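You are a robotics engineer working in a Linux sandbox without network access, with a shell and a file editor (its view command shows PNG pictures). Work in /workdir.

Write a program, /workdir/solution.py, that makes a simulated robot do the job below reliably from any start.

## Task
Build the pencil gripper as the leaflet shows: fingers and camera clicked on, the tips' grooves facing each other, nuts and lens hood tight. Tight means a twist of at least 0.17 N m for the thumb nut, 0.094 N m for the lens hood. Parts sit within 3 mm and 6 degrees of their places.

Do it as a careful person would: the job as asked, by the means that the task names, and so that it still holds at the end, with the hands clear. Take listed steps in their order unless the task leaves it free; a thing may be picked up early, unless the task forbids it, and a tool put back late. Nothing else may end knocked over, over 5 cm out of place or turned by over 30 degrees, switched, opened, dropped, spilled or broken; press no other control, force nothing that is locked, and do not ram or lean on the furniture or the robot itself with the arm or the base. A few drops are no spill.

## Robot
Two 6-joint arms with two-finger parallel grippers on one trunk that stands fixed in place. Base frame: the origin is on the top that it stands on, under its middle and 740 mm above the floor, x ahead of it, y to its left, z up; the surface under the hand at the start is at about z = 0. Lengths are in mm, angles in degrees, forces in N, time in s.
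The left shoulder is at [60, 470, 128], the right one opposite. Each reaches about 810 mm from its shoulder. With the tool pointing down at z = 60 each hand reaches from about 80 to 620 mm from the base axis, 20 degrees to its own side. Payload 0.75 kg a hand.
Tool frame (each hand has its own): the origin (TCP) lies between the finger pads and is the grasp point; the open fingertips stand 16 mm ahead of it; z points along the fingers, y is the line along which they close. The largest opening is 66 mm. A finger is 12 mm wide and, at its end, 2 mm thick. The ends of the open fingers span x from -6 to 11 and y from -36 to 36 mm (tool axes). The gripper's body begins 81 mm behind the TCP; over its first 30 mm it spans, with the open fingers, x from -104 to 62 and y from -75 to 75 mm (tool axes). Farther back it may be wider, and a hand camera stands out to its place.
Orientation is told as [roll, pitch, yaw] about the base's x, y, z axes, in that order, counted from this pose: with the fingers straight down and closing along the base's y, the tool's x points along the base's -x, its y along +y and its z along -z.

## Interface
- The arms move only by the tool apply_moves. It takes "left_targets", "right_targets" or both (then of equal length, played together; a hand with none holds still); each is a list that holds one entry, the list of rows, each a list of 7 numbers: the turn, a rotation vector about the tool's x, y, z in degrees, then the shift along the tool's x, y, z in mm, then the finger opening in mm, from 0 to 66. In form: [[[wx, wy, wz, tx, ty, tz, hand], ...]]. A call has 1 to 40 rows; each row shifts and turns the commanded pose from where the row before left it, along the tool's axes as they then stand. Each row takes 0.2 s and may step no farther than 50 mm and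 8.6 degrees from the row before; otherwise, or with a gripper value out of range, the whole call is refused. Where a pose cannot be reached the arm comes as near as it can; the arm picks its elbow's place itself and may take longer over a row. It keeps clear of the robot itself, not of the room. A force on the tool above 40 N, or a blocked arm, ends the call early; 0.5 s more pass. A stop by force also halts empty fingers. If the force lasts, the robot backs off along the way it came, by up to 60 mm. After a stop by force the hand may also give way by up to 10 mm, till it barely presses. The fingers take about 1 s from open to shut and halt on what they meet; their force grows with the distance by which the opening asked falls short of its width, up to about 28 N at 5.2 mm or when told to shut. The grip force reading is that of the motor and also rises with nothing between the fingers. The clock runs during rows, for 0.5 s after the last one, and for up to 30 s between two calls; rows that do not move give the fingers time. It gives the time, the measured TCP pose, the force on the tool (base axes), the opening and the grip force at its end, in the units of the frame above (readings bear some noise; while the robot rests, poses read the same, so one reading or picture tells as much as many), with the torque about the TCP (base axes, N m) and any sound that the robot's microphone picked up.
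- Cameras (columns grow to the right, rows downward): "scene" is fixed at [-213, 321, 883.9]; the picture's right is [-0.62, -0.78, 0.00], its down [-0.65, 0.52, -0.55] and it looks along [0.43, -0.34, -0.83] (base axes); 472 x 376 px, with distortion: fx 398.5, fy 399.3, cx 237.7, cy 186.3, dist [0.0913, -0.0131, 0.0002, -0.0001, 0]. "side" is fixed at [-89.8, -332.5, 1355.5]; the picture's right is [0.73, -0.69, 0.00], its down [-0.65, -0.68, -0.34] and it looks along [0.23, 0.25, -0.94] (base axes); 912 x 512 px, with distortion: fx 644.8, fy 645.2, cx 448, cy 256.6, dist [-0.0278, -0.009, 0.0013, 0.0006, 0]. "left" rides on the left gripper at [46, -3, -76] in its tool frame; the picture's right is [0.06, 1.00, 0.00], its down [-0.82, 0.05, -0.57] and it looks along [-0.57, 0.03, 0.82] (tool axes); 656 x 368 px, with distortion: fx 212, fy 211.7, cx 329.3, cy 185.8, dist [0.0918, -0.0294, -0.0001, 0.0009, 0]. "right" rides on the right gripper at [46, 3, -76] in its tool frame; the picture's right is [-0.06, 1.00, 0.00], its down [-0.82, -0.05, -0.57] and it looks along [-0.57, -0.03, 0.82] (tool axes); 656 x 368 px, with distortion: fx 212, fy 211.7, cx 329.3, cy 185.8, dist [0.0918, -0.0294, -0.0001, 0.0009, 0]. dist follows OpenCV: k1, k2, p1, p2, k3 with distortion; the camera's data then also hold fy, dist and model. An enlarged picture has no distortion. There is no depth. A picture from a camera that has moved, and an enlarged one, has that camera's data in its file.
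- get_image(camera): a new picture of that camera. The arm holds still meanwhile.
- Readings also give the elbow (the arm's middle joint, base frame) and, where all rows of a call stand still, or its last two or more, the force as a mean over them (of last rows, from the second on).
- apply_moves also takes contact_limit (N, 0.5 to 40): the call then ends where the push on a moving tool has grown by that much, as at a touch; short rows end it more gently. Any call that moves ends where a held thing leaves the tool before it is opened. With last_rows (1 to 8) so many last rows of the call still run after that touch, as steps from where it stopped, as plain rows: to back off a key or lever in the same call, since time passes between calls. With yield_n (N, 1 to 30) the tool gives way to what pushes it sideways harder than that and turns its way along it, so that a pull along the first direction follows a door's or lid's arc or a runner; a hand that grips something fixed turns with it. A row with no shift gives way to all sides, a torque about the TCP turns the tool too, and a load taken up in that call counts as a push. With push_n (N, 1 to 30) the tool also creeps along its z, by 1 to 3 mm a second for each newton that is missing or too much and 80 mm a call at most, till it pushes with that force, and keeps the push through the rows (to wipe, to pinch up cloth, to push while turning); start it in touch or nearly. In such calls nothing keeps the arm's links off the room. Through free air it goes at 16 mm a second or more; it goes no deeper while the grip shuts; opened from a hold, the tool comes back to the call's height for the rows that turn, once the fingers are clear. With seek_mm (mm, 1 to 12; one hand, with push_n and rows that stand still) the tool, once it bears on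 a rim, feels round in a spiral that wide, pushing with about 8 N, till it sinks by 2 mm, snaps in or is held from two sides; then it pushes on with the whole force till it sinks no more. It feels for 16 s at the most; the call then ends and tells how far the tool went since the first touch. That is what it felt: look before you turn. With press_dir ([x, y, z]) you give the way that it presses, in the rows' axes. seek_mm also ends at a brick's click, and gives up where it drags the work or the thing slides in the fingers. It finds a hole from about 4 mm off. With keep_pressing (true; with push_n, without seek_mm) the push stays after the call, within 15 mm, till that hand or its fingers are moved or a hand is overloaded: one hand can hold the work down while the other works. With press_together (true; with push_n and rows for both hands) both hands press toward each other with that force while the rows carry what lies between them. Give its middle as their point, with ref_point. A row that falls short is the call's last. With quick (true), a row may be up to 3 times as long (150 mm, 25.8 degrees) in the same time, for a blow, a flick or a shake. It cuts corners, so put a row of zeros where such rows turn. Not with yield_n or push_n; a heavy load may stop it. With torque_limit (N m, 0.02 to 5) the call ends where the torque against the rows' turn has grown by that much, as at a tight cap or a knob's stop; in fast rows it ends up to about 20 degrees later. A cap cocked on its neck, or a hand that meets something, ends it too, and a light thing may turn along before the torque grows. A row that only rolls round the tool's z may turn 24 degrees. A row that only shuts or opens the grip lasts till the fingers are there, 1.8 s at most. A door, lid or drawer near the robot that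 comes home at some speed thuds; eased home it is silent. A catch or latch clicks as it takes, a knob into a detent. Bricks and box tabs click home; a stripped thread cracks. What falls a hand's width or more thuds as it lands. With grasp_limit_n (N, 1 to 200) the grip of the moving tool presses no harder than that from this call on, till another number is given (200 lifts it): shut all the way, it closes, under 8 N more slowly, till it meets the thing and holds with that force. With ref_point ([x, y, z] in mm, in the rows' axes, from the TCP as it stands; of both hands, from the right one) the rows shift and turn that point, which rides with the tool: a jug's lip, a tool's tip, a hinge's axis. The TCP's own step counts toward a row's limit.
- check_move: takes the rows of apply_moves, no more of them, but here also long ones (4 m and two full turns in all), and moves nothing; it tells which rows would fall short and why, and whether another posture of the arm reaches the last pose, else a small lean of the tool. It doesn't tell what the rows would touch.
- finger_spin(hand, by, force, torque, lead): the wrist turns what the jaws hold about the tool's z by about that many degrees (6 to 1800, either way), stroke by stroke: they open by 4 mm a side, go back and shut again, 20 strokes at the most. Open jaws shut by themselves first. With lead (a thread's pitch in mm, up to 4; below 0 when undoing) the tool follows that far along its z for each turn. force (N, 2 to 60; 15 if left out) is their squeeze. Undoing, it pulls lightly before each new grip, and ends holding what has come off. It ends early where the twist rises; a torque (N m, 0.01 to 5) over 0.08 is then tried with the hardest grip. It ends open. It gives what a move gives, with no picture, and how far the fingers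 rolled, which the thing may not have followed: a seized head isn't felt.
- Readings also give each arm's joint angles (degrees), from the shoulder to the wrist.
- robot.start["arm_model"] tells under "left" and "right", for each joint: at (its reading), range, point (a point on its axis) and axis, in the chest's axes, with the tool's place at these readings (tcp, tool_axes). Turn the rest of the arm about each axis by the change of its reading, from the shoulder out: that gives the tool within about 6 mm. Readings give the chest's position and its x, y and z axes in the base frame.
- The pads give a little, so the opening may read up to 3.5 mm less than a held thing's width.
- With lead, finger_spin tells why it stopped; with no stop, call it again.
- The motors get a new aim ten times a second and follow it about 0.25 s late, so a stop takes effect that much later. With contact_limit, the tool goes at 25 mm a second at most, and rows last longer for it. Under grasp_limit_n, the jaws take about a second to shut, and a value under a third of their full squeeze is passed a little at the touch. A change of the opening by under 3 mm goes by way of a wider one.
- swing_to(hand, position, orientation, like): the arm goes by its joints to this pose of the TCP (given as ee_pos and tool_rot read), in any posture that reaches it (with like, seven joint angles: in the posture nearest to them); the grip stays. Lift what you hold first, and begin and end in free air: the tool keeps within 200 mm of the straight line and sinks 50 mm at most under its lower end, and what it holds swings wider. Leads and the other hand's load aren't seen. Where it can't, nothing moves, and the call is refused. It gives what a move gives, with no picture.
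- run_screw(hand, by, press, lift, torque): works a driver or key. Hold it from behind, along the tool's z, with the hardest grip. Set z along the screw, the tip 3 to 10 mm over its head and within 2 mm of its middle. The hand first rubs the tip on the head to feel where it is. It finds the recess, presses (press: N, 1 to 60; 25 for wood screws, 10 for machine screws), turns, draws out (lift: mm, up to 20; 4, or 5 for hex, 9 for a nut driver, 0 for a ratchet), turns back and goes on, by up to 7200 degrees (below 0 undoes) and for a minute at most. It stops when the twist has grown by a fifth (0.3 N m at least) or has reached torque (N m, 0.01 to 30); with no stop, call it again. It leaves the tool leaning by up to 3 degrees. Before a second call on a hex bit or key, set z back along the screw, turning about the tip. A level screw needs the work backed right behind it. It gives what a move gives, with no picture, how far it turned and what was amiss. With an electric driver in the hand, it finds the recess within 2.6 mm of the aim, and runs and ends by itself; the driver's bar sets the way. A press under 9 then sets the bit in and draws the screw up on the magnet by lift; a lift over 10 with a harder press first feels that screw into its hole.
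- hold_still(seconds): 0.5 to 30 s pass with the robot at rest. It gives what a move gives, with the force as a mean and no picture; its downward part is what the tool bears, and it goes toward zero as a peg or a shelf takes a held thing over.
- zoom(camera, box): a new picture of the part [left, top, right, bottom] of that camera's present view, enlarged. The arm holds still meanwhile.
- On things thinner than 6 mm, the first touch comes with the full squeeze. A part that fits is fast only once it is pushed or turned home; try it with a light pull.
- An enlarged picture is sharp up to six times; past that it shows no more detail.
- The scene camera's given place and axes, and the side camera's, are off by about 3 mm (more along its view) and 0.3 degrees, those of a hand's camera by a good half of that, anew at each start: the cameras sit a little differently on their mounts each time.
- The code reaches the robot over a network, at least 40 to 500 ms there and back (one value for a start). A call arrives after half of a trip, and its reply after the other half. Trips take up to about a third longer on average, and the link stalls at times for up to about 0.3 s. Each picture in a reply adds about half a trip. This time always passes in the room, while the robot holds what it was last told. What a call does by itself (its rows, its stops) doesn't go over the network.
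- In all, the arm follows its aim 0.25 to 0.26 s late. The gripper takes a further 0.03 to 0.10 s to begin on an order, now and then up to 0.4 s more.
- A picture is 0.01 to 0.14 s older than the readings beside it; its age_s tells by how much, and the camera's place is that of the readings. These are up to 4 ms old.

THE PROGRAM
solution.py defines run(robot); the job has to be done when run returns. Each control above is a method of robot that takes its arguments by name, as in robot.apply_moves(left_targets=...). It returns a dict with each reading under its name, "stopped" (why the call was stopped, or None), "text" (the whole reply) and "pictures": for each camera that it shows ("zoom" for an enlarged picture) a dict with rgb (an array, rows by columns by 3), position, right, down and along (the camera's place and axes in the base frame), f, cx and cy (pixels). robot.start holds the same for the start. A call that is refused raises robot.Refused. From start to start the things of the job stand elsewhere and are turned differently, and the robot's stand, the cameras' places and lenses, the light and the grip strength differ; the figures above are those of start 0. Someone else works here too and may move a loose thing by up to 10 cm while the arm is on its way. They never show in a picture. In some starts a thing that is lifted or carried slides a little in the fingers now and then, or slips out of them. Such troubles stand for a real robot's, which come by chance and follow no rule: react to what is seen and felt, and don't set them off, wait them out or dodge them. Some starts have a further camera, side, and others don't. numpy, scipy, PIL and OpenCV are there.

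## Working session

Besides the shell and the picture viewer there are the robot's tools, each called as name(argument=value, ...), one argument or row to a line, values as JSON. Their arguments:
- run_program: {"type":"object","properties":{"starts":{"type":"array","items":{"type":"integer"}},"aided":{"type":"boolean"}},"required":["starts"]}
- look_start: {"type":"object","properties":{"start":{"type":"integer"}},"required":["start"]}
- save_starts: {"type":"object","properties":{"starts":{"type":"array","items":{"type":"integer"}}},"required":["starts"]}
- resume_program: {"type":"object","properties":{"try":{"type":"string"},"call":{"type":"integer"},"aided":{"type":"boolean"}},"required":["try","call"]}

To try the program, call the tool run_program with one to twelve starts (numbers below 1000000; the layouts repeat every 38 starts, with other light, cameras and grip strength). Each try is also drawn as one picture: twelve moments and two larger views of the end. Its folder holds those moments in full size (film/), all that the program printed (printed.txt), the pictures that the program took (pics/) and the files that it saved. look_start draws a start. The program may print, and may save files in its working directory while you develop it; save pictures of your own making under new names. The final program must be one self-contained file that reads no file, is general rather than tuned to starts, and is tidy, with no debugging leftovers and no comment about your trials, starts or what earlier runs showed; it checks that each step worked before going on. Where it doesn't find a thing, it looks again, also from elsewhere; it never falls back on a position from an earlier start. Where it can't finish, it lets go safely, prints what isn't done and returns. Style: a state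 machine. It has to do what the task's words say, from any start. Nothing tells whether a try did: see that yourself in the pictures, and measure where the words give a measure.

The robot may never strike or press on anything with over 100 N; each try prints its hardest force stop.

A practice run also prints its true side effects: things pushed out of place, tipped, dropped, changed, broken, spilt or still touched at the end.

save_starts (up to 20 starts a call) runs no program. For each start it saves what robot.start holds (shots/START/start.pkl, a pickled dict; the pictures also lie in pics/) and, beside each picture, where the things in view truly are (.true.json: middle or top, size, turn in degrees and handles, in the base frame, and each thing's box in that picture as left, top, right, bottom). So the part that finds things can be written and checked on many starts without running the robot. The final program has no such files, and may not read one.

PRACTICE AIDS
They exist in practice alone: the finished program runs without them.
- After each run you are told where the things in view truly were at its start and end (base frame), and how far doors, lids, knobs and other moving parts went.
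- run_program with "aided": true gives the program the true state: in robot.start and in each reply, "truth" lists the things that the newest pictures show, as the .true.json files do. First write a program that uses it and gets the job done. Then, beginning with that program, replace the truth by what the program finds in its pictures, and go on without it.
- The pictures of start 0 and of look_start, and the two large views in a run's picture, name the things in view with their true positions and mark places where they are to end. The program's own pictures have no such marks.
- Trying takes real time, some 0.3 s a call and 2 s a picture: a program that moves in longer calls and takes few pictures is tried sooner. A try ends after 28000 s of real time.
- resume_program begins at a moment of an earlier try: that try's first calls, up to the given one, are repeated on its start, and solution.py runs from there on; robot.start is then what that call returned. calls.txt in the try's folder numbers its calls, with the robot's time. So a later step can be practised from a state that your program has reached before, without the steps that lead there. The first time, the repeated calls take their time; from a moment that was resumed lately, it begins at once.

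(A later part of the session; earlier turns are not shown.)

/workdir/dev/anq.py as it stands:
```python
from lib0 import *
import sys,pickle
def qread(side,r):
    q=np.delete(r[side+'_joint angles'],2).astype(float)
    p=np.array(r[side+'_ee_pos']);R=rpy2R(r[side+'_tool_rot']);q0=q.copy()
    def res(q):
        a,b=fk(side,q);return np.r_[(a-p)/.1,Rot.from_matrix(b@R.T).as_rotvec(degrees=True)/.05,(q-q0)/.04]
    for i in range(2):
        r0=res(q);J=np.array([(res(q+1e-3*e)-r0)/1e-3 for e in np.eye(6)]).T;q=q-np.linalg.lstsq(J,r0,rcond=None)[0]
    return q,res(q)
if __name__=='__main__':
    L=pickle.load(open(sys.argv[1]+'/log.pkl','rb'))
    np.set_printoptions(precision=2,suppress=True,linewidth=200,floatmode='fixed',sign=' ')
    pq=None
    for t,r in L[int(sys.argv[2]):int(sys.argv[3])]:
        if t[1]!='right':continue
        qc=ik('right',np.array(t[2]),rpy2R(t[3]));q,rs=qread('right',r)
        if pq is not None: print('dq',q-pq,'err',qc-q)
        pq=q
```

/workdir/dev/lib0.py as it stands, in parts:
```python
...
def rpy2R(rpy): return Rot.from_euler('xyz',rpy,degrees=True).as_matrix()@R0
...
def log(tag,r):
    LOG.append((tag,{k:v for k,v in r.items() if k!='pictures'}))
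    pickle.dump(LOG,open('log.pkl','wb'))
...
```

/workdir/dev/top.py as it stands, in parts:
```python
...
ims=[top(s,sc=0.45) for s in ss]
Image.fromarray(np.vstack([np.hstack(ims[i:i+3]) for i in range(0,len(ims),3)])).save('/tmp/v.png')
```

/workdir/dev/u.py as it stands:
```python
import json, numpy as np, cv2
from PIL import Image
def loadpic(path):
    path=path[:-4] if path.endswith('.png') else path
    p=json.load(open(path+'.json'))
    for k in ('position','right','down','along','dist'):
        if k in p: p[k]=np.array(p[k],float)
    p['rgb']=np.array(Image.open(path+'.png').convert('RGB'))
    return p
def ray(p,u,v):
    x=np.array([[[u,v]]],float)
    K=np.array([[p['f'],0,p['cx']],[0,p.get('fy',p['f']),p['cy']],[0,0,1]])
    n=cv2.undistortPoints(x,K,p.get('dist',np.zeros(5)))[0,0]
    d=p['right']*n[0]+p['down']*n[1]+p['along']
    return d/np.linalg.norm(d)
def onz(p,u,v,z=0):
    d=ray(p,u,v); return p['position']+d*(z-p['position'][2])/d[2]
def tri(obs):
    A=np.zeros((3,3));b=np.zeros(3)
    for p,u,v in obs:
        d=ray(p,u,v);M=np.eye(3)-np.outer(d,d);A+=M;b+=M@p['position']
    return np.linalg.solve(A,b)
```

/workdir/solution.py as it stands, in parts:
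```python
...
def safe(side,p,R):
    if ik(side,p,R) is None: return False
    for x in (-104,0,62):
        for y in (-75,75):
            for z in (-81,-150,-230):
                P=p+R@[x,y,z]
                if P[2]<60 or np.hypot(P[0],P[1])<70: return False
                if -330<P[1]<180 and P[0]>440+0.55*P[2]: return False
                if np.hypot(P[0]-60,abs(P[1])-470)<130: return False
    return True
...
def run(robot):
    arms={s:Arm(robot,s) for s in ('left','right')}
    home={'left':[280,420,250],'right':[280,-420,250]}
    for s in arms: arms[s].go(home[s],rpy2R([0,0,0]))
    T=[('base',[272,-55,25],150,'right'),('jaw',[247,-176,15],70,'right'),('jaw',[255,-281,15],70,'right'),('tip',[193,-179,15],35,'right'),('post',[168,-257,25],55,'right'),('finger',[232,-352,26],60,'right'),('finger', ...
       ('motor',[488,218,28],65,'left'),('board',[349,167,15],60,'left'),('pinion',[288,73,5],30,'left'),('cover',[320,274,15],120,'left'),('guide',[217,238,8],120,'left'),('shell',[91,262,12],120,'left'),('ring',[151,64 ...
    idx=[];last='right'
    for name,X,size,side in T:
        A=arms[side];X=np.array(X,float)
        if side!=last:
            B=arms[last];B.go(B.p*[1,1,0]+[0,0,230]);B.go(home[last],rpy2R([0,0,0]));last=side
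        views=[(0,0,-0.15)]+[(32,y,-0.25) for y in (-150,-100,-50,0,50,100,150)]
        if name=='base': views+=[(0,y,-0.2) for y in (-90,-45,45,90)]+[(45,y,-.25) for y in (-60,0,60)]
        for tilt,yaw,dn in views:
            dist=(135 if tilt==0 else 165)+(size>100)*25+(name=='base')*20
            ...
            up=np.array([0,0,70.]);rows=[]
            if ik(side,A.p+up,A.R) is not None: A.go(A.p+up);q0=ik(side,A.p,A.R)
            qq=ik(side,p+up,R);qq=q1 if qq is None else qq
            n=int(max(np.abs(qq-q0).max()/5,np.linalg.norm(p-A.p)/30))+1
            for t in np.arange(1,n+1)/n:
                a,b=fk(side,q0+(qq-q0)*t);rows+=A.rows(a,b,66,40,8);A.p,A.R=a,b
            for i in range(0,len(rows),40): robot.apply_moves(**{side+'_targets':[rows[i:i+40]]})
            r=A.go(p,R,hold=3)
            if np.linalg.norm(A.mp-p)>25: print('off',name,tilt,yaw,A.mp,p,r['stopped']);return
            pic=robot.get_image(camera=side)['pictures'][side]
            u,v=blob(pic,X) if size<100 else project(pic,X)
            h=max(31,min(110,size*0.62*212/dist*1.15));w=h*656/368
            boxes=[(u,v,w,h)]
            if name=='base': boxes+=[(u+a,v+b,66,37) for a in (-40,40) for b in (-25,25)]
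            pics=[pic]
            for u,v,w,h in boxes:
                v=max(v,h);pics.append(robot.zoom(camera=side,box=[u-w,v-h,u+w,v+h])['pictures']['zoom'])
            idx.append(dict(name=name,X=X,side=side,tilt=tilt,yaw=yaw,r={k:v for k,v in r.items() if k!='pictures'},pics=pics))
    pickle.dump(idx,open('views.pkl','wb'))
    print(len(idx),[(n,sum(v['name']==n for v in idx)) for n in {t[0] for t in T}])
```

```bash
cd /workdir/dev; python3 - <<'E'
s=open('../solution.py').read()
s=s.replace("    idx=[];last='right'","    T=T[-3:]\n    idx=[];last='right'").replace("r['stopped']);return","r['stopped']);A.p=A.mp;A.R=A.mR;continue").replace("<130: return False","<170: return False")
open('../solution.py','w').write(s)
E
cat > mkviews.py <<'E'
from u import *
from lib0 import *
from anq import qread
import glob,sys
T=[('base',[272,-55,25]),('jaw',[247,-176,15]),('jaw',[255,-281,15]),('tip',[193,-179,15]),('post',[168,-257,25]),('finger',[232,-352,26]),('finger',[402,-322,26]),('nut',[329,-391,12]),('bearing',[177,-109,5]),('camera',[144,-24,14]),('hood',[372,-38,8]),('motor',[488,218,28]),('board',[349,167,15]),('pinion',[288,73,5]),('cover',[320,274,15]),('guide',[217,238,8]),('shell',[91,262,12]),('ring',[151,64,4])]
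V=[]
for run in sys.argv[1:]:
    L=pickle.load(open(run+'/log.pkl','rb'))
    for f in sorted(glob.glob(run+'/pics/*.png'))[4:]:
        kind=f.split('_')[-1][:-4]
        if kind=='zoom': V[-1]['pics'].append(f);continue
        p=loadpic(f)
        def dd(e):
            t,r=e;return np.linalg.norm(np.array(r[kind+'_ee_pos'])+rpy2R(r[kind+'_tool_rot'])@[46,0,-76]-p['position'])+100*np.linalg.norm(rpy2R(r[kind+'_tool_rot'])@[-.57,0,.82]-p['along'])
        t,r=min(L,key=dd);R=rpy2R(t[3]);c=np.array(t[2])+R@[46,0,-76]
        def off(X):
            d=R.T@(np.array(X)-c);return abs(d[1])+min(abs(np.linalg.norm(d)-k) for k in (135,165,160,190,180,210))+abs(d[0]/d[2]+.2)*20
        n,X=min(T,key=lambda e:off(e[1]))
        V.append(dict(name=n,X=X,side=kind,r=r,cmd=t[2:4],pics=[f]))
pickle.dump(V,open('views.pkl','wb'))
print([(n,sum(v['name']==n for v in V)) for n in {t[0] for t in T}])
E
cat > mont.py <<'E'
from u import *
import pickle,sys
V=pickle.load(open('views.pkl','rb'))
ims=[]
for i,v in enumerate(V):
    if v['name'] in sys.argv[2:]:
        im=loadpic(v['pics'][1])['rgb'];im=(255*(im/255.)**.75).astype(np.uint8)[:368]
        w=int(sys.argv[1]);im=np.ascontiguousarray(im[::-1,::-1][:,328-w//2:328+w//2])
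        im=np.pad(im,((0,368-im.shape[0]),(0,0),(0,0)))
        cv2.putText(im,str(i),(5,25),0,.8,(255,255,0),2);ims.append(im)
n=max(1,1980//w)
while len(ims)%n: ims.append(ims[0]*0)
Image.fromarray(np.vstack([np.hstack(ims[i:i+n]) for i in range(0,len(ims),n)])).save('/tmp/v.png')
E
```

```text
(no output)
```

run_program(
  starts=[0],
)

```text
start 0: the program ran to its end; ended at 100 s after 80 calls; force stops 0; side effects: none; picture: runs/010_start0/film.png
truly, at the start (base frame, mm): gripper motor middle [488.0, 218.0, 28.0], turned -159.0 degrees; driver board middle [349.0, 167.0, 18.0], turned -83.0 degrees; light ring middle [151.0, 64.0, 4.0], turned 135.0 degrees; motor shell middle [91.0, 262.0, 12.0], turned -96.0 degrees; jaw guide middle [217.0, 238.0, 8.0], turned -84.0 degrees; pinion middle [288.0, 73.0, 5.0], turned 64.0 degrees; slotted cover middle [320.0, 274.0, 15.0], turned -117.0 degrees; ball bearing middle [177.0, -109.0, 5.0], turned -13.0 degrees; toothed jaw middle [255.0, -281.0, 17.0], turned 113.0 degrees; grooved tip middle [129.0, -355.0, 15.0], turned 74.0 degrees; toothed jaw middle [247.0, -176.0, 17.0], turned -59.0 degrees; grooved tip middle [193.0, -179.0, 15.0], turned -21.0 degrees; camera post middle [168.0, -257.0, 25.0], turned 127.0 degrees; thumb nut middle [371.0, 85.0, 12.0], turned 35.0 degrees; gripper finger middle [232.0, -352.0, 26.0], turned -75.0 degrees; thumb nut middle [329.0, -391.0, 12.0], turned -73.0 degrees
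truly, at the end (base frame, mm): gripper motor middle [488.0, 218.0, 28.0], turned -159.0 degrees; driver board middle [349.0, 167.0, 18.0], turned -83.0 degrees; light ring middle [151.0, 64.0, 4.0], turned 135.0 degrees; motor shell middle [91.0, 262.0, 12.0], turned -96.0 degrees; jaw guide middle [217.0, 238.0, 8.0], turned -84.0 degrees; pinion middle [288.0, 73.0, 5.0], turned 64.0 degrees; slotted cover middle [320.0, 274.0, 15.0], turned -117.0 degrees; ball bearing middle [177.0, -109.0, 5.0], turned -13.0 degrees; toothed jaw middle [255.0, -281.0, 17.0], turned 113.0 degrees; grooved tip middle [129.0, -355.0, 15.0], turned 74.0 degrees; toothed jaw middle [247.0, -176.0, 17.0], turned -59.0 degrees; grooved tip middle [193.0, -179.0, 15.0], turned -21.0 degrees; camera post middle [168.0, -257.0, 25.0], turned 127.0 degrees; thumb nut middle [371.0, 85.0, 12.0], turned 35.0 degrees; gripper finger middle [232.0, -352.0, 26.0], turned -75.0 degrees; thumb nut middle [329.0, -391.0, 12.0], turned -73.0 degrees
11 [('base', 6), ('shell', 0), ('ring', 5)]
```

```bash
cd /workdir/dev; python3 mkviews.py ../runs/009_start0 ../runs/010_start0; python3 mont.py 656 base
```

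```text
[('post', 6), ('cover', 5), ('shell', 1), ('camera', 4), ('base', 16), ('jaw', 14), ('motor', 5), ('pinion', 7), ('guide', 6), ('ring', 5), ('tip', 5), ('nut', 6), ('board', 8), ('hood', 5), ('bearing', 5), ('finger', 9)]
```

View /tmp/v.png

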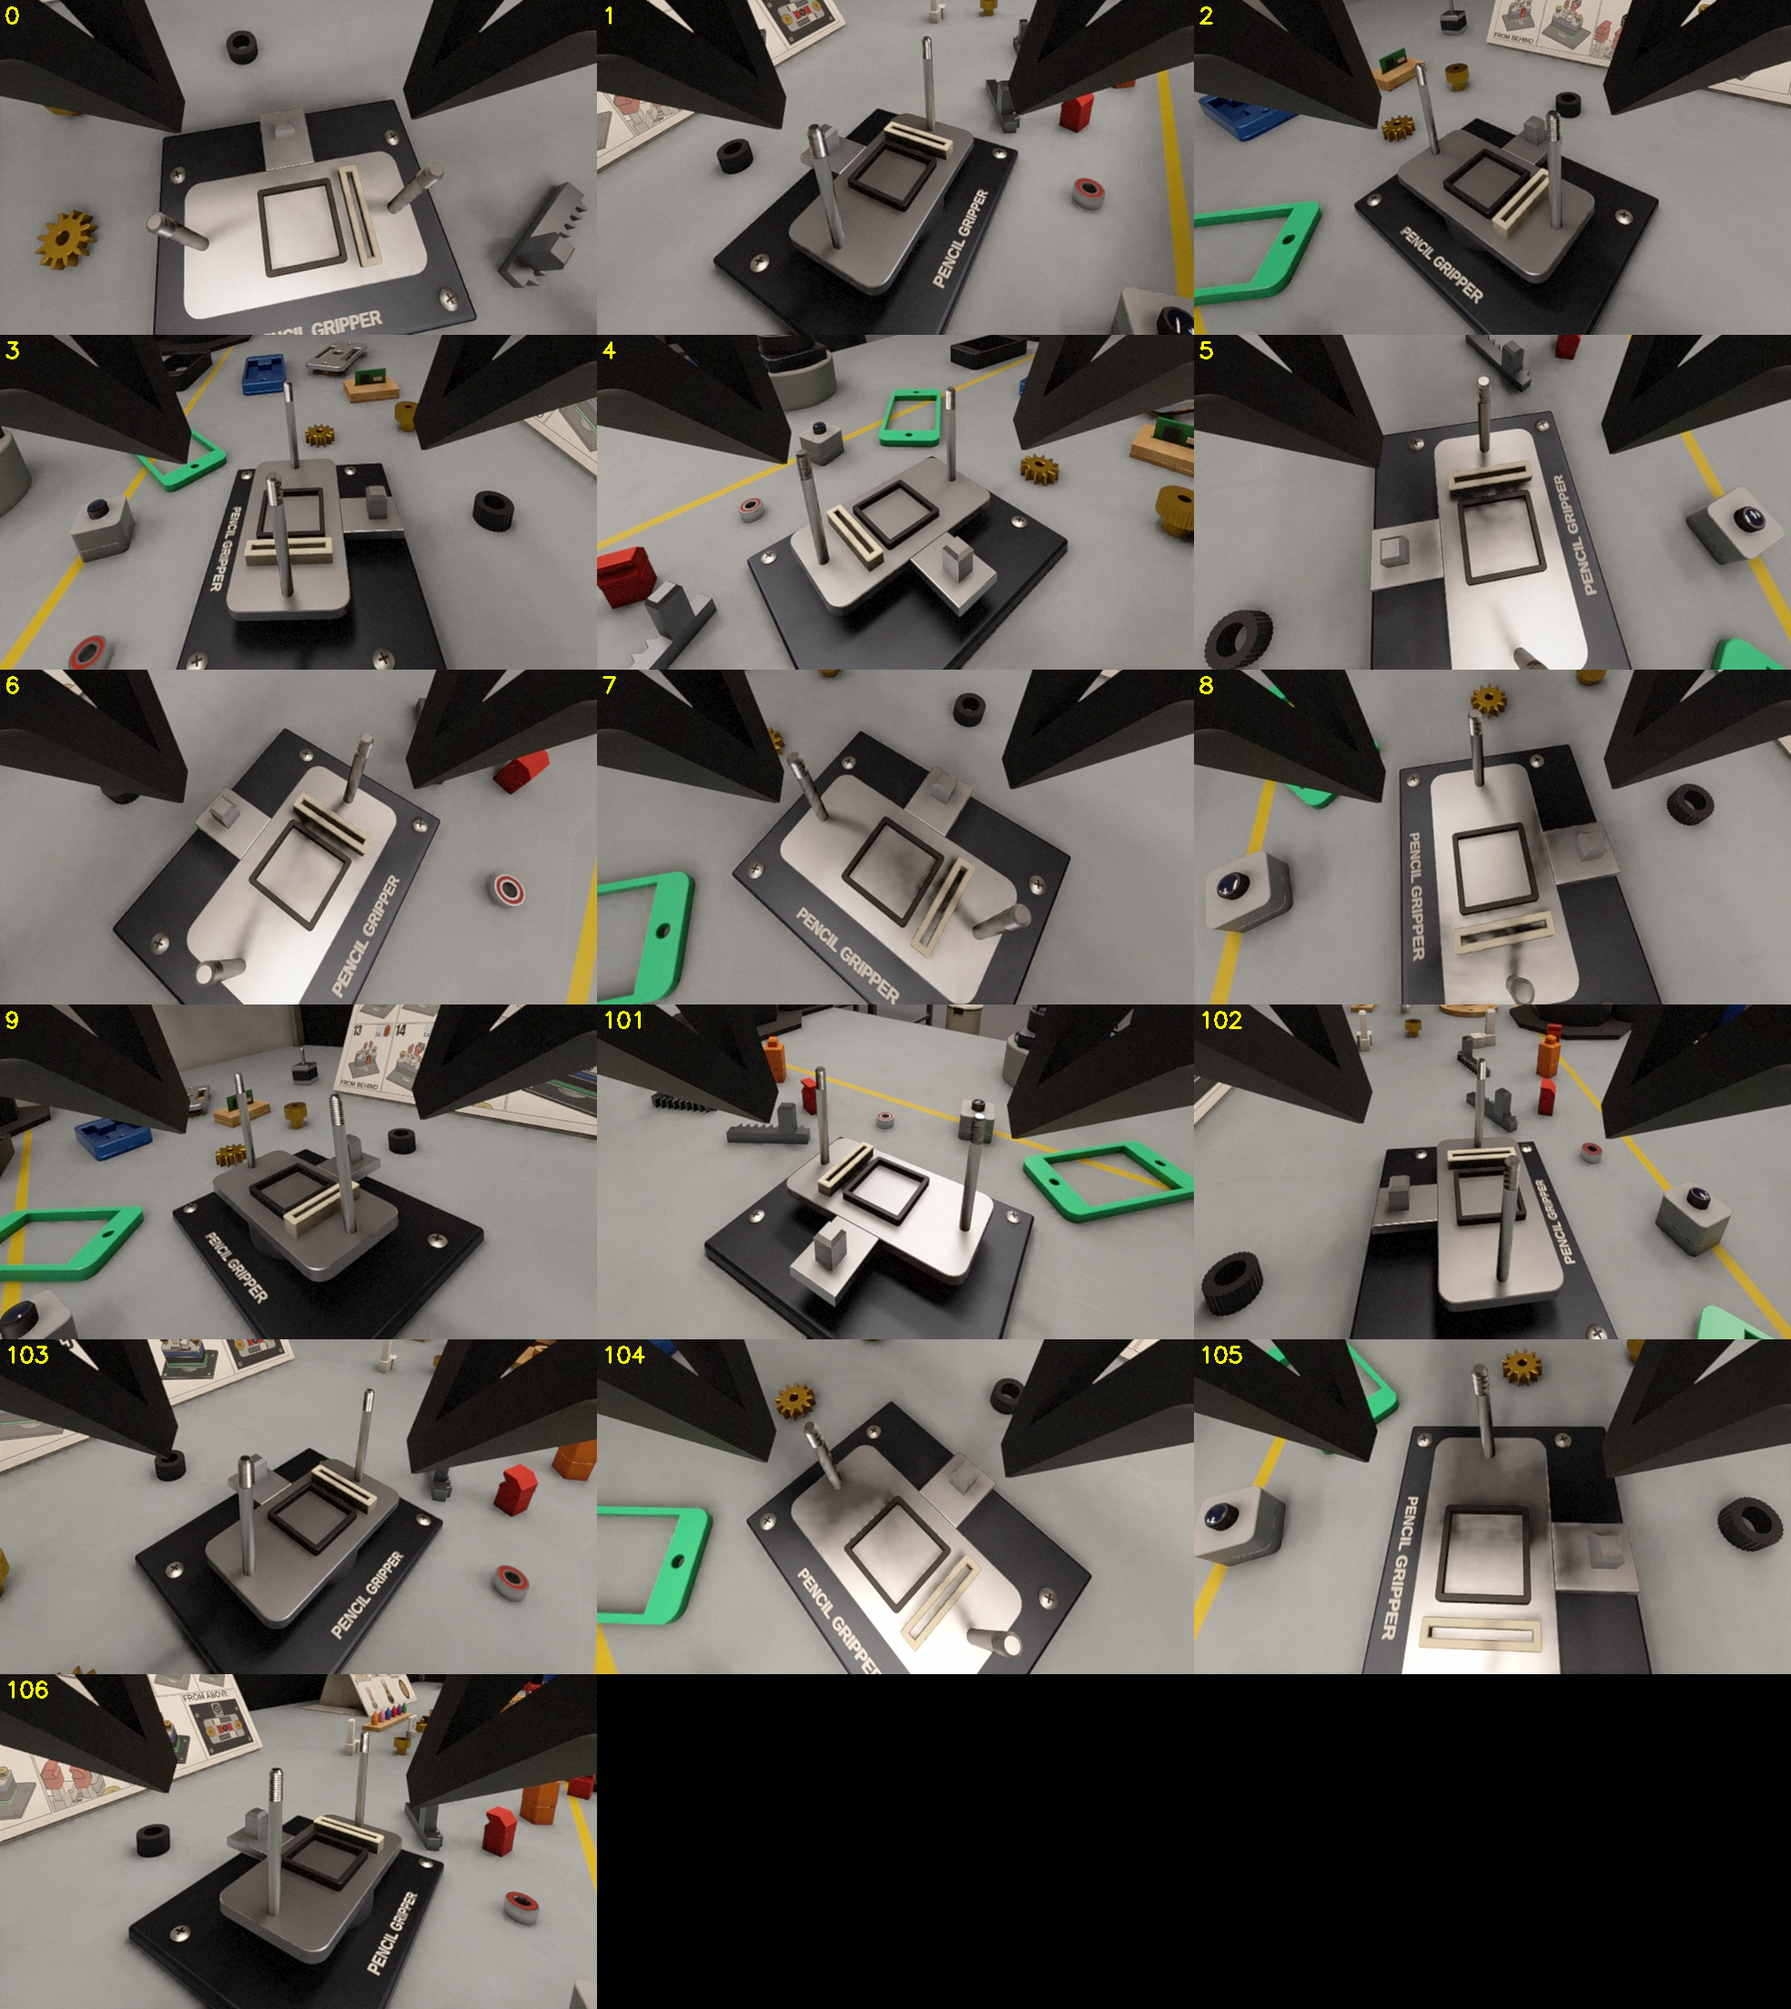

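```bash
cd /workdir/dev; cat > mont2.py <<'E'
from u import *
import pickle,sys
V=pickle.load(open('views.pkl','rb'))
ims=[];w=390
for n in sys.argv[1:]:
    I=[i for i,v in enumerate(V) if v['name']==n]
    I=[I[int(k)] for k in np.linspace(0,len(I)-1,5)]
    for i in I:
        im=loadpic(V[i]['pics'][1])['rgb'];im=(255*(im/255.)**.7).astype(np.uint8)[:368]
        im=np.ascontiguousarray(im[::-1,::-1][:,328-w//2:328+w//2])
        im=np.pad(im,((0,368-im.shape[0]),(0,0),(0,0)))
        cv2.putText(im,str(i),(5,25),0,.8,(255,255,0),2);ims.append(im)
Image.fromarray(np.vstack([np.hstack(ims[i:i+5]) for i in range(0,len(ims),5)])).save('/tmp/v.png')
E
python3 mont2.py jaw tip post finger camera; cp /tmp/v.png /tmp/v1.png;  python3 mont2.py nut bearing hood motor board; cp /tmp/v.png /tmp/v2.png; python3 mont2.py pinion cover guide
```

```text
(no output)
```

View /tmp/v1.png

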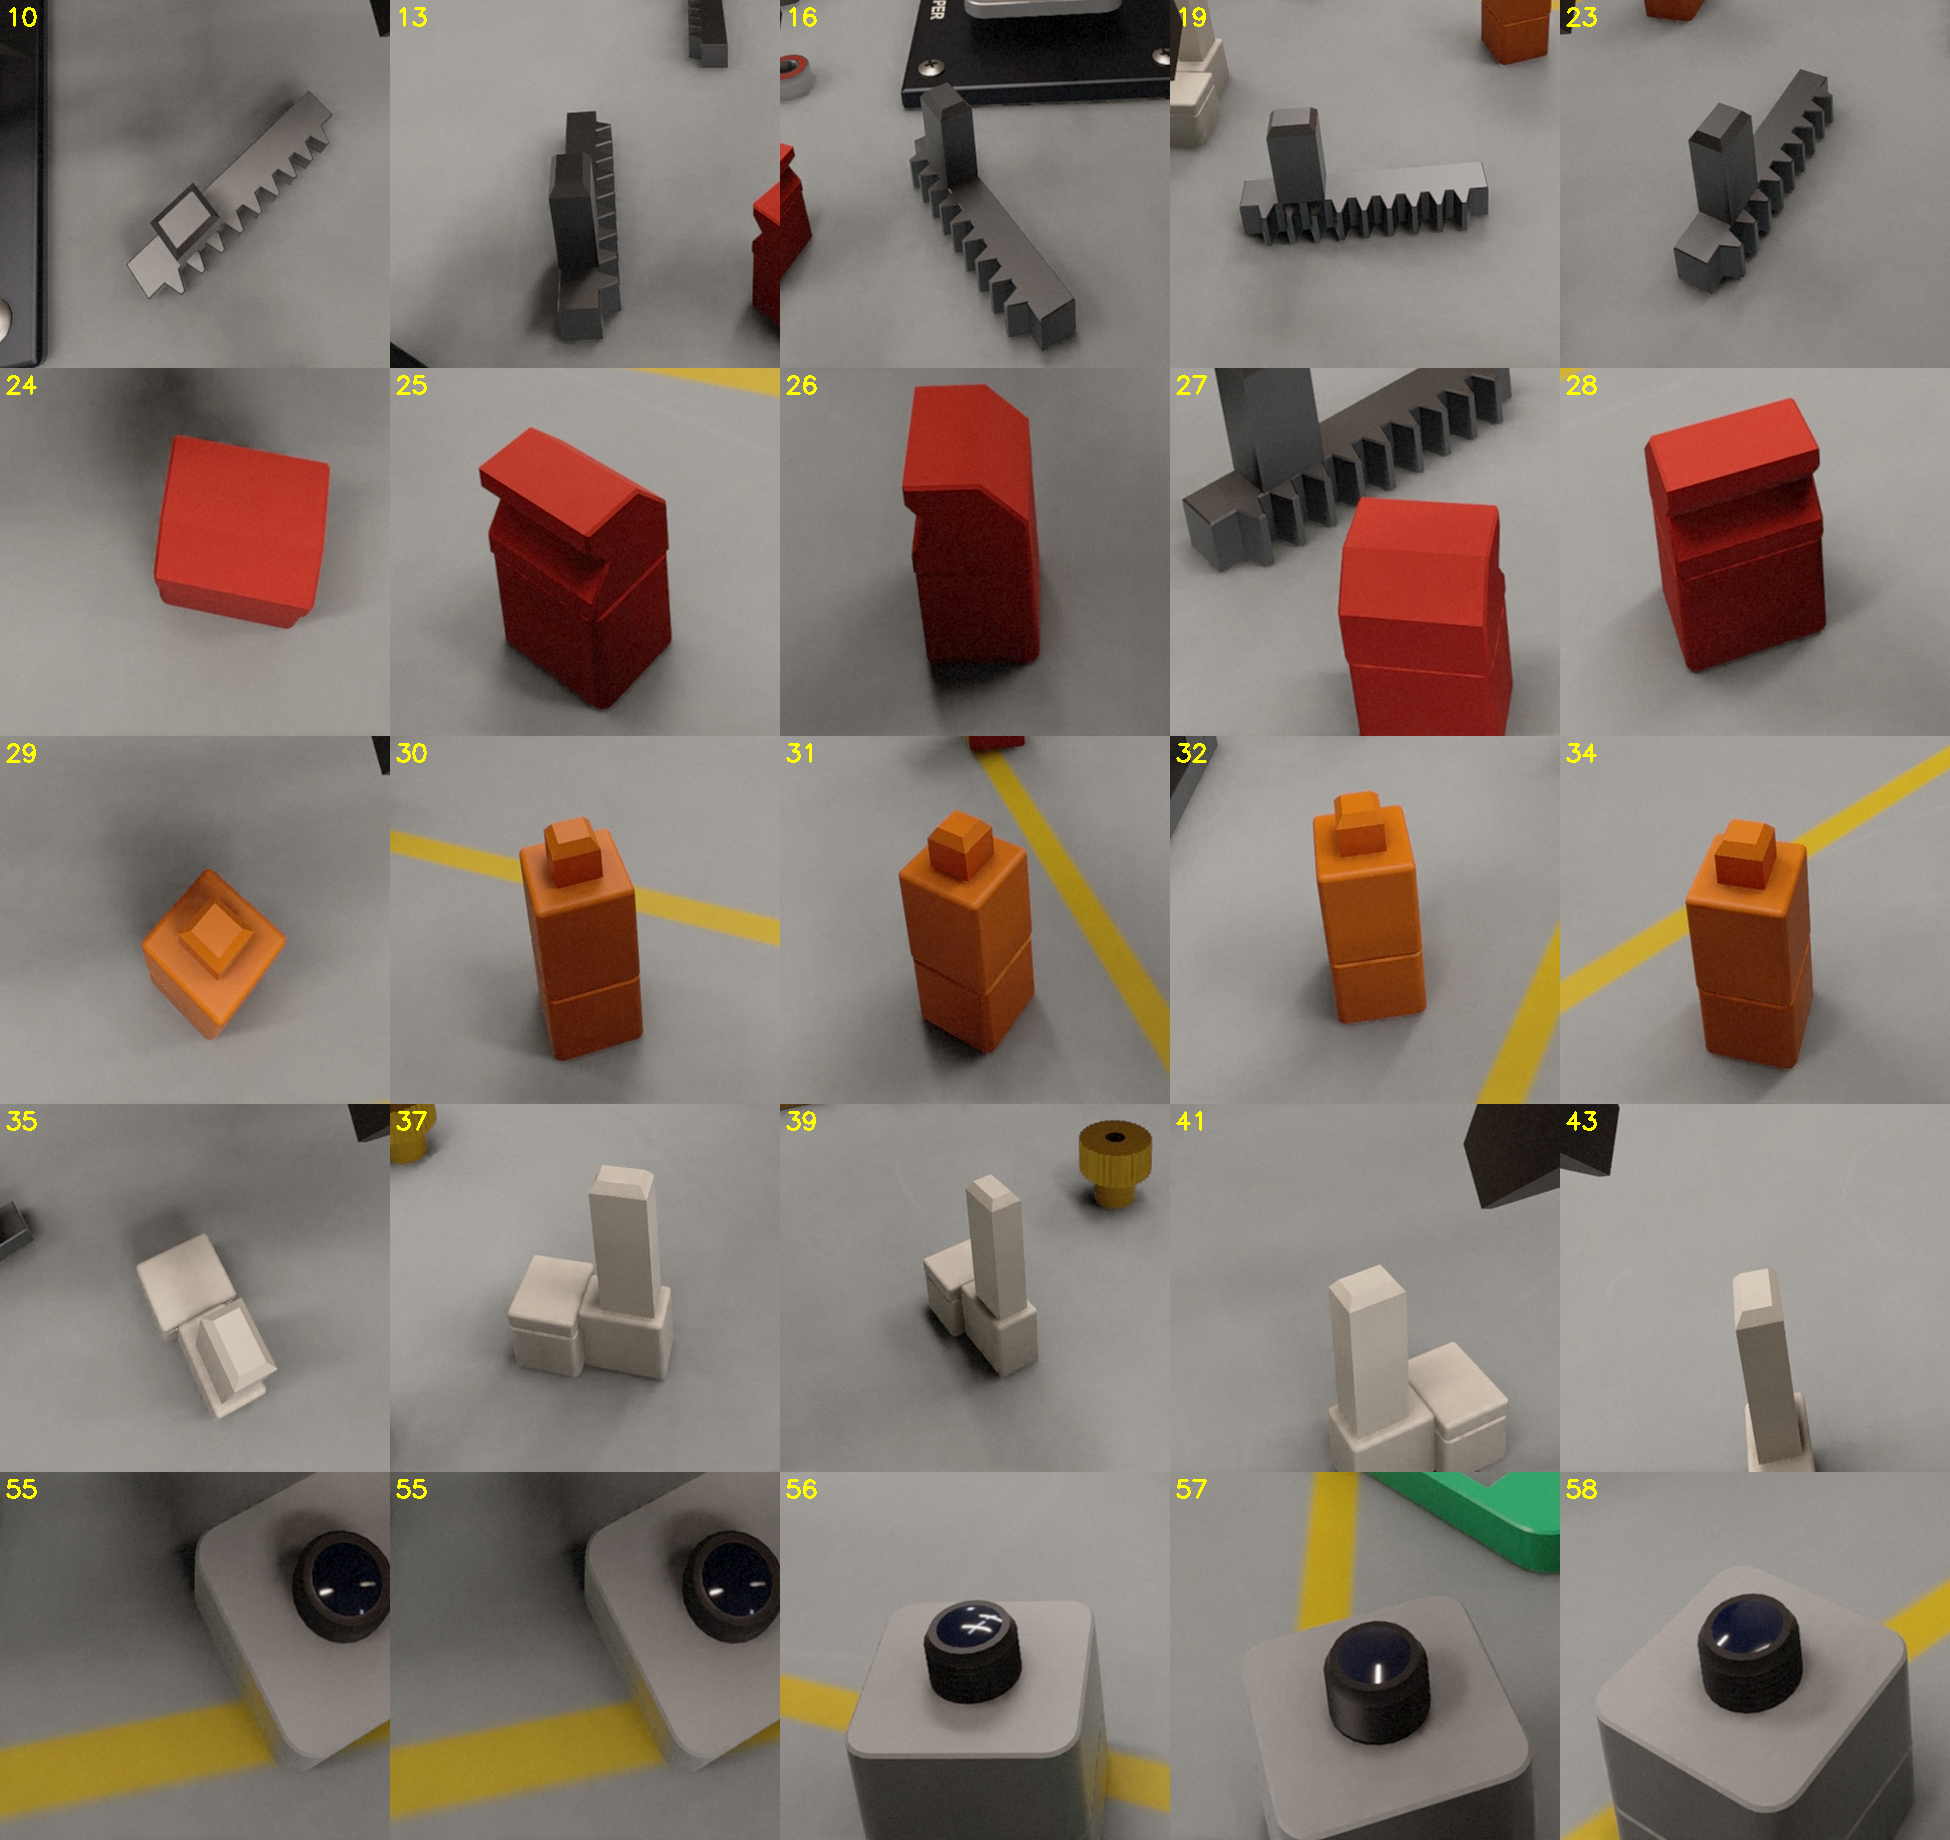

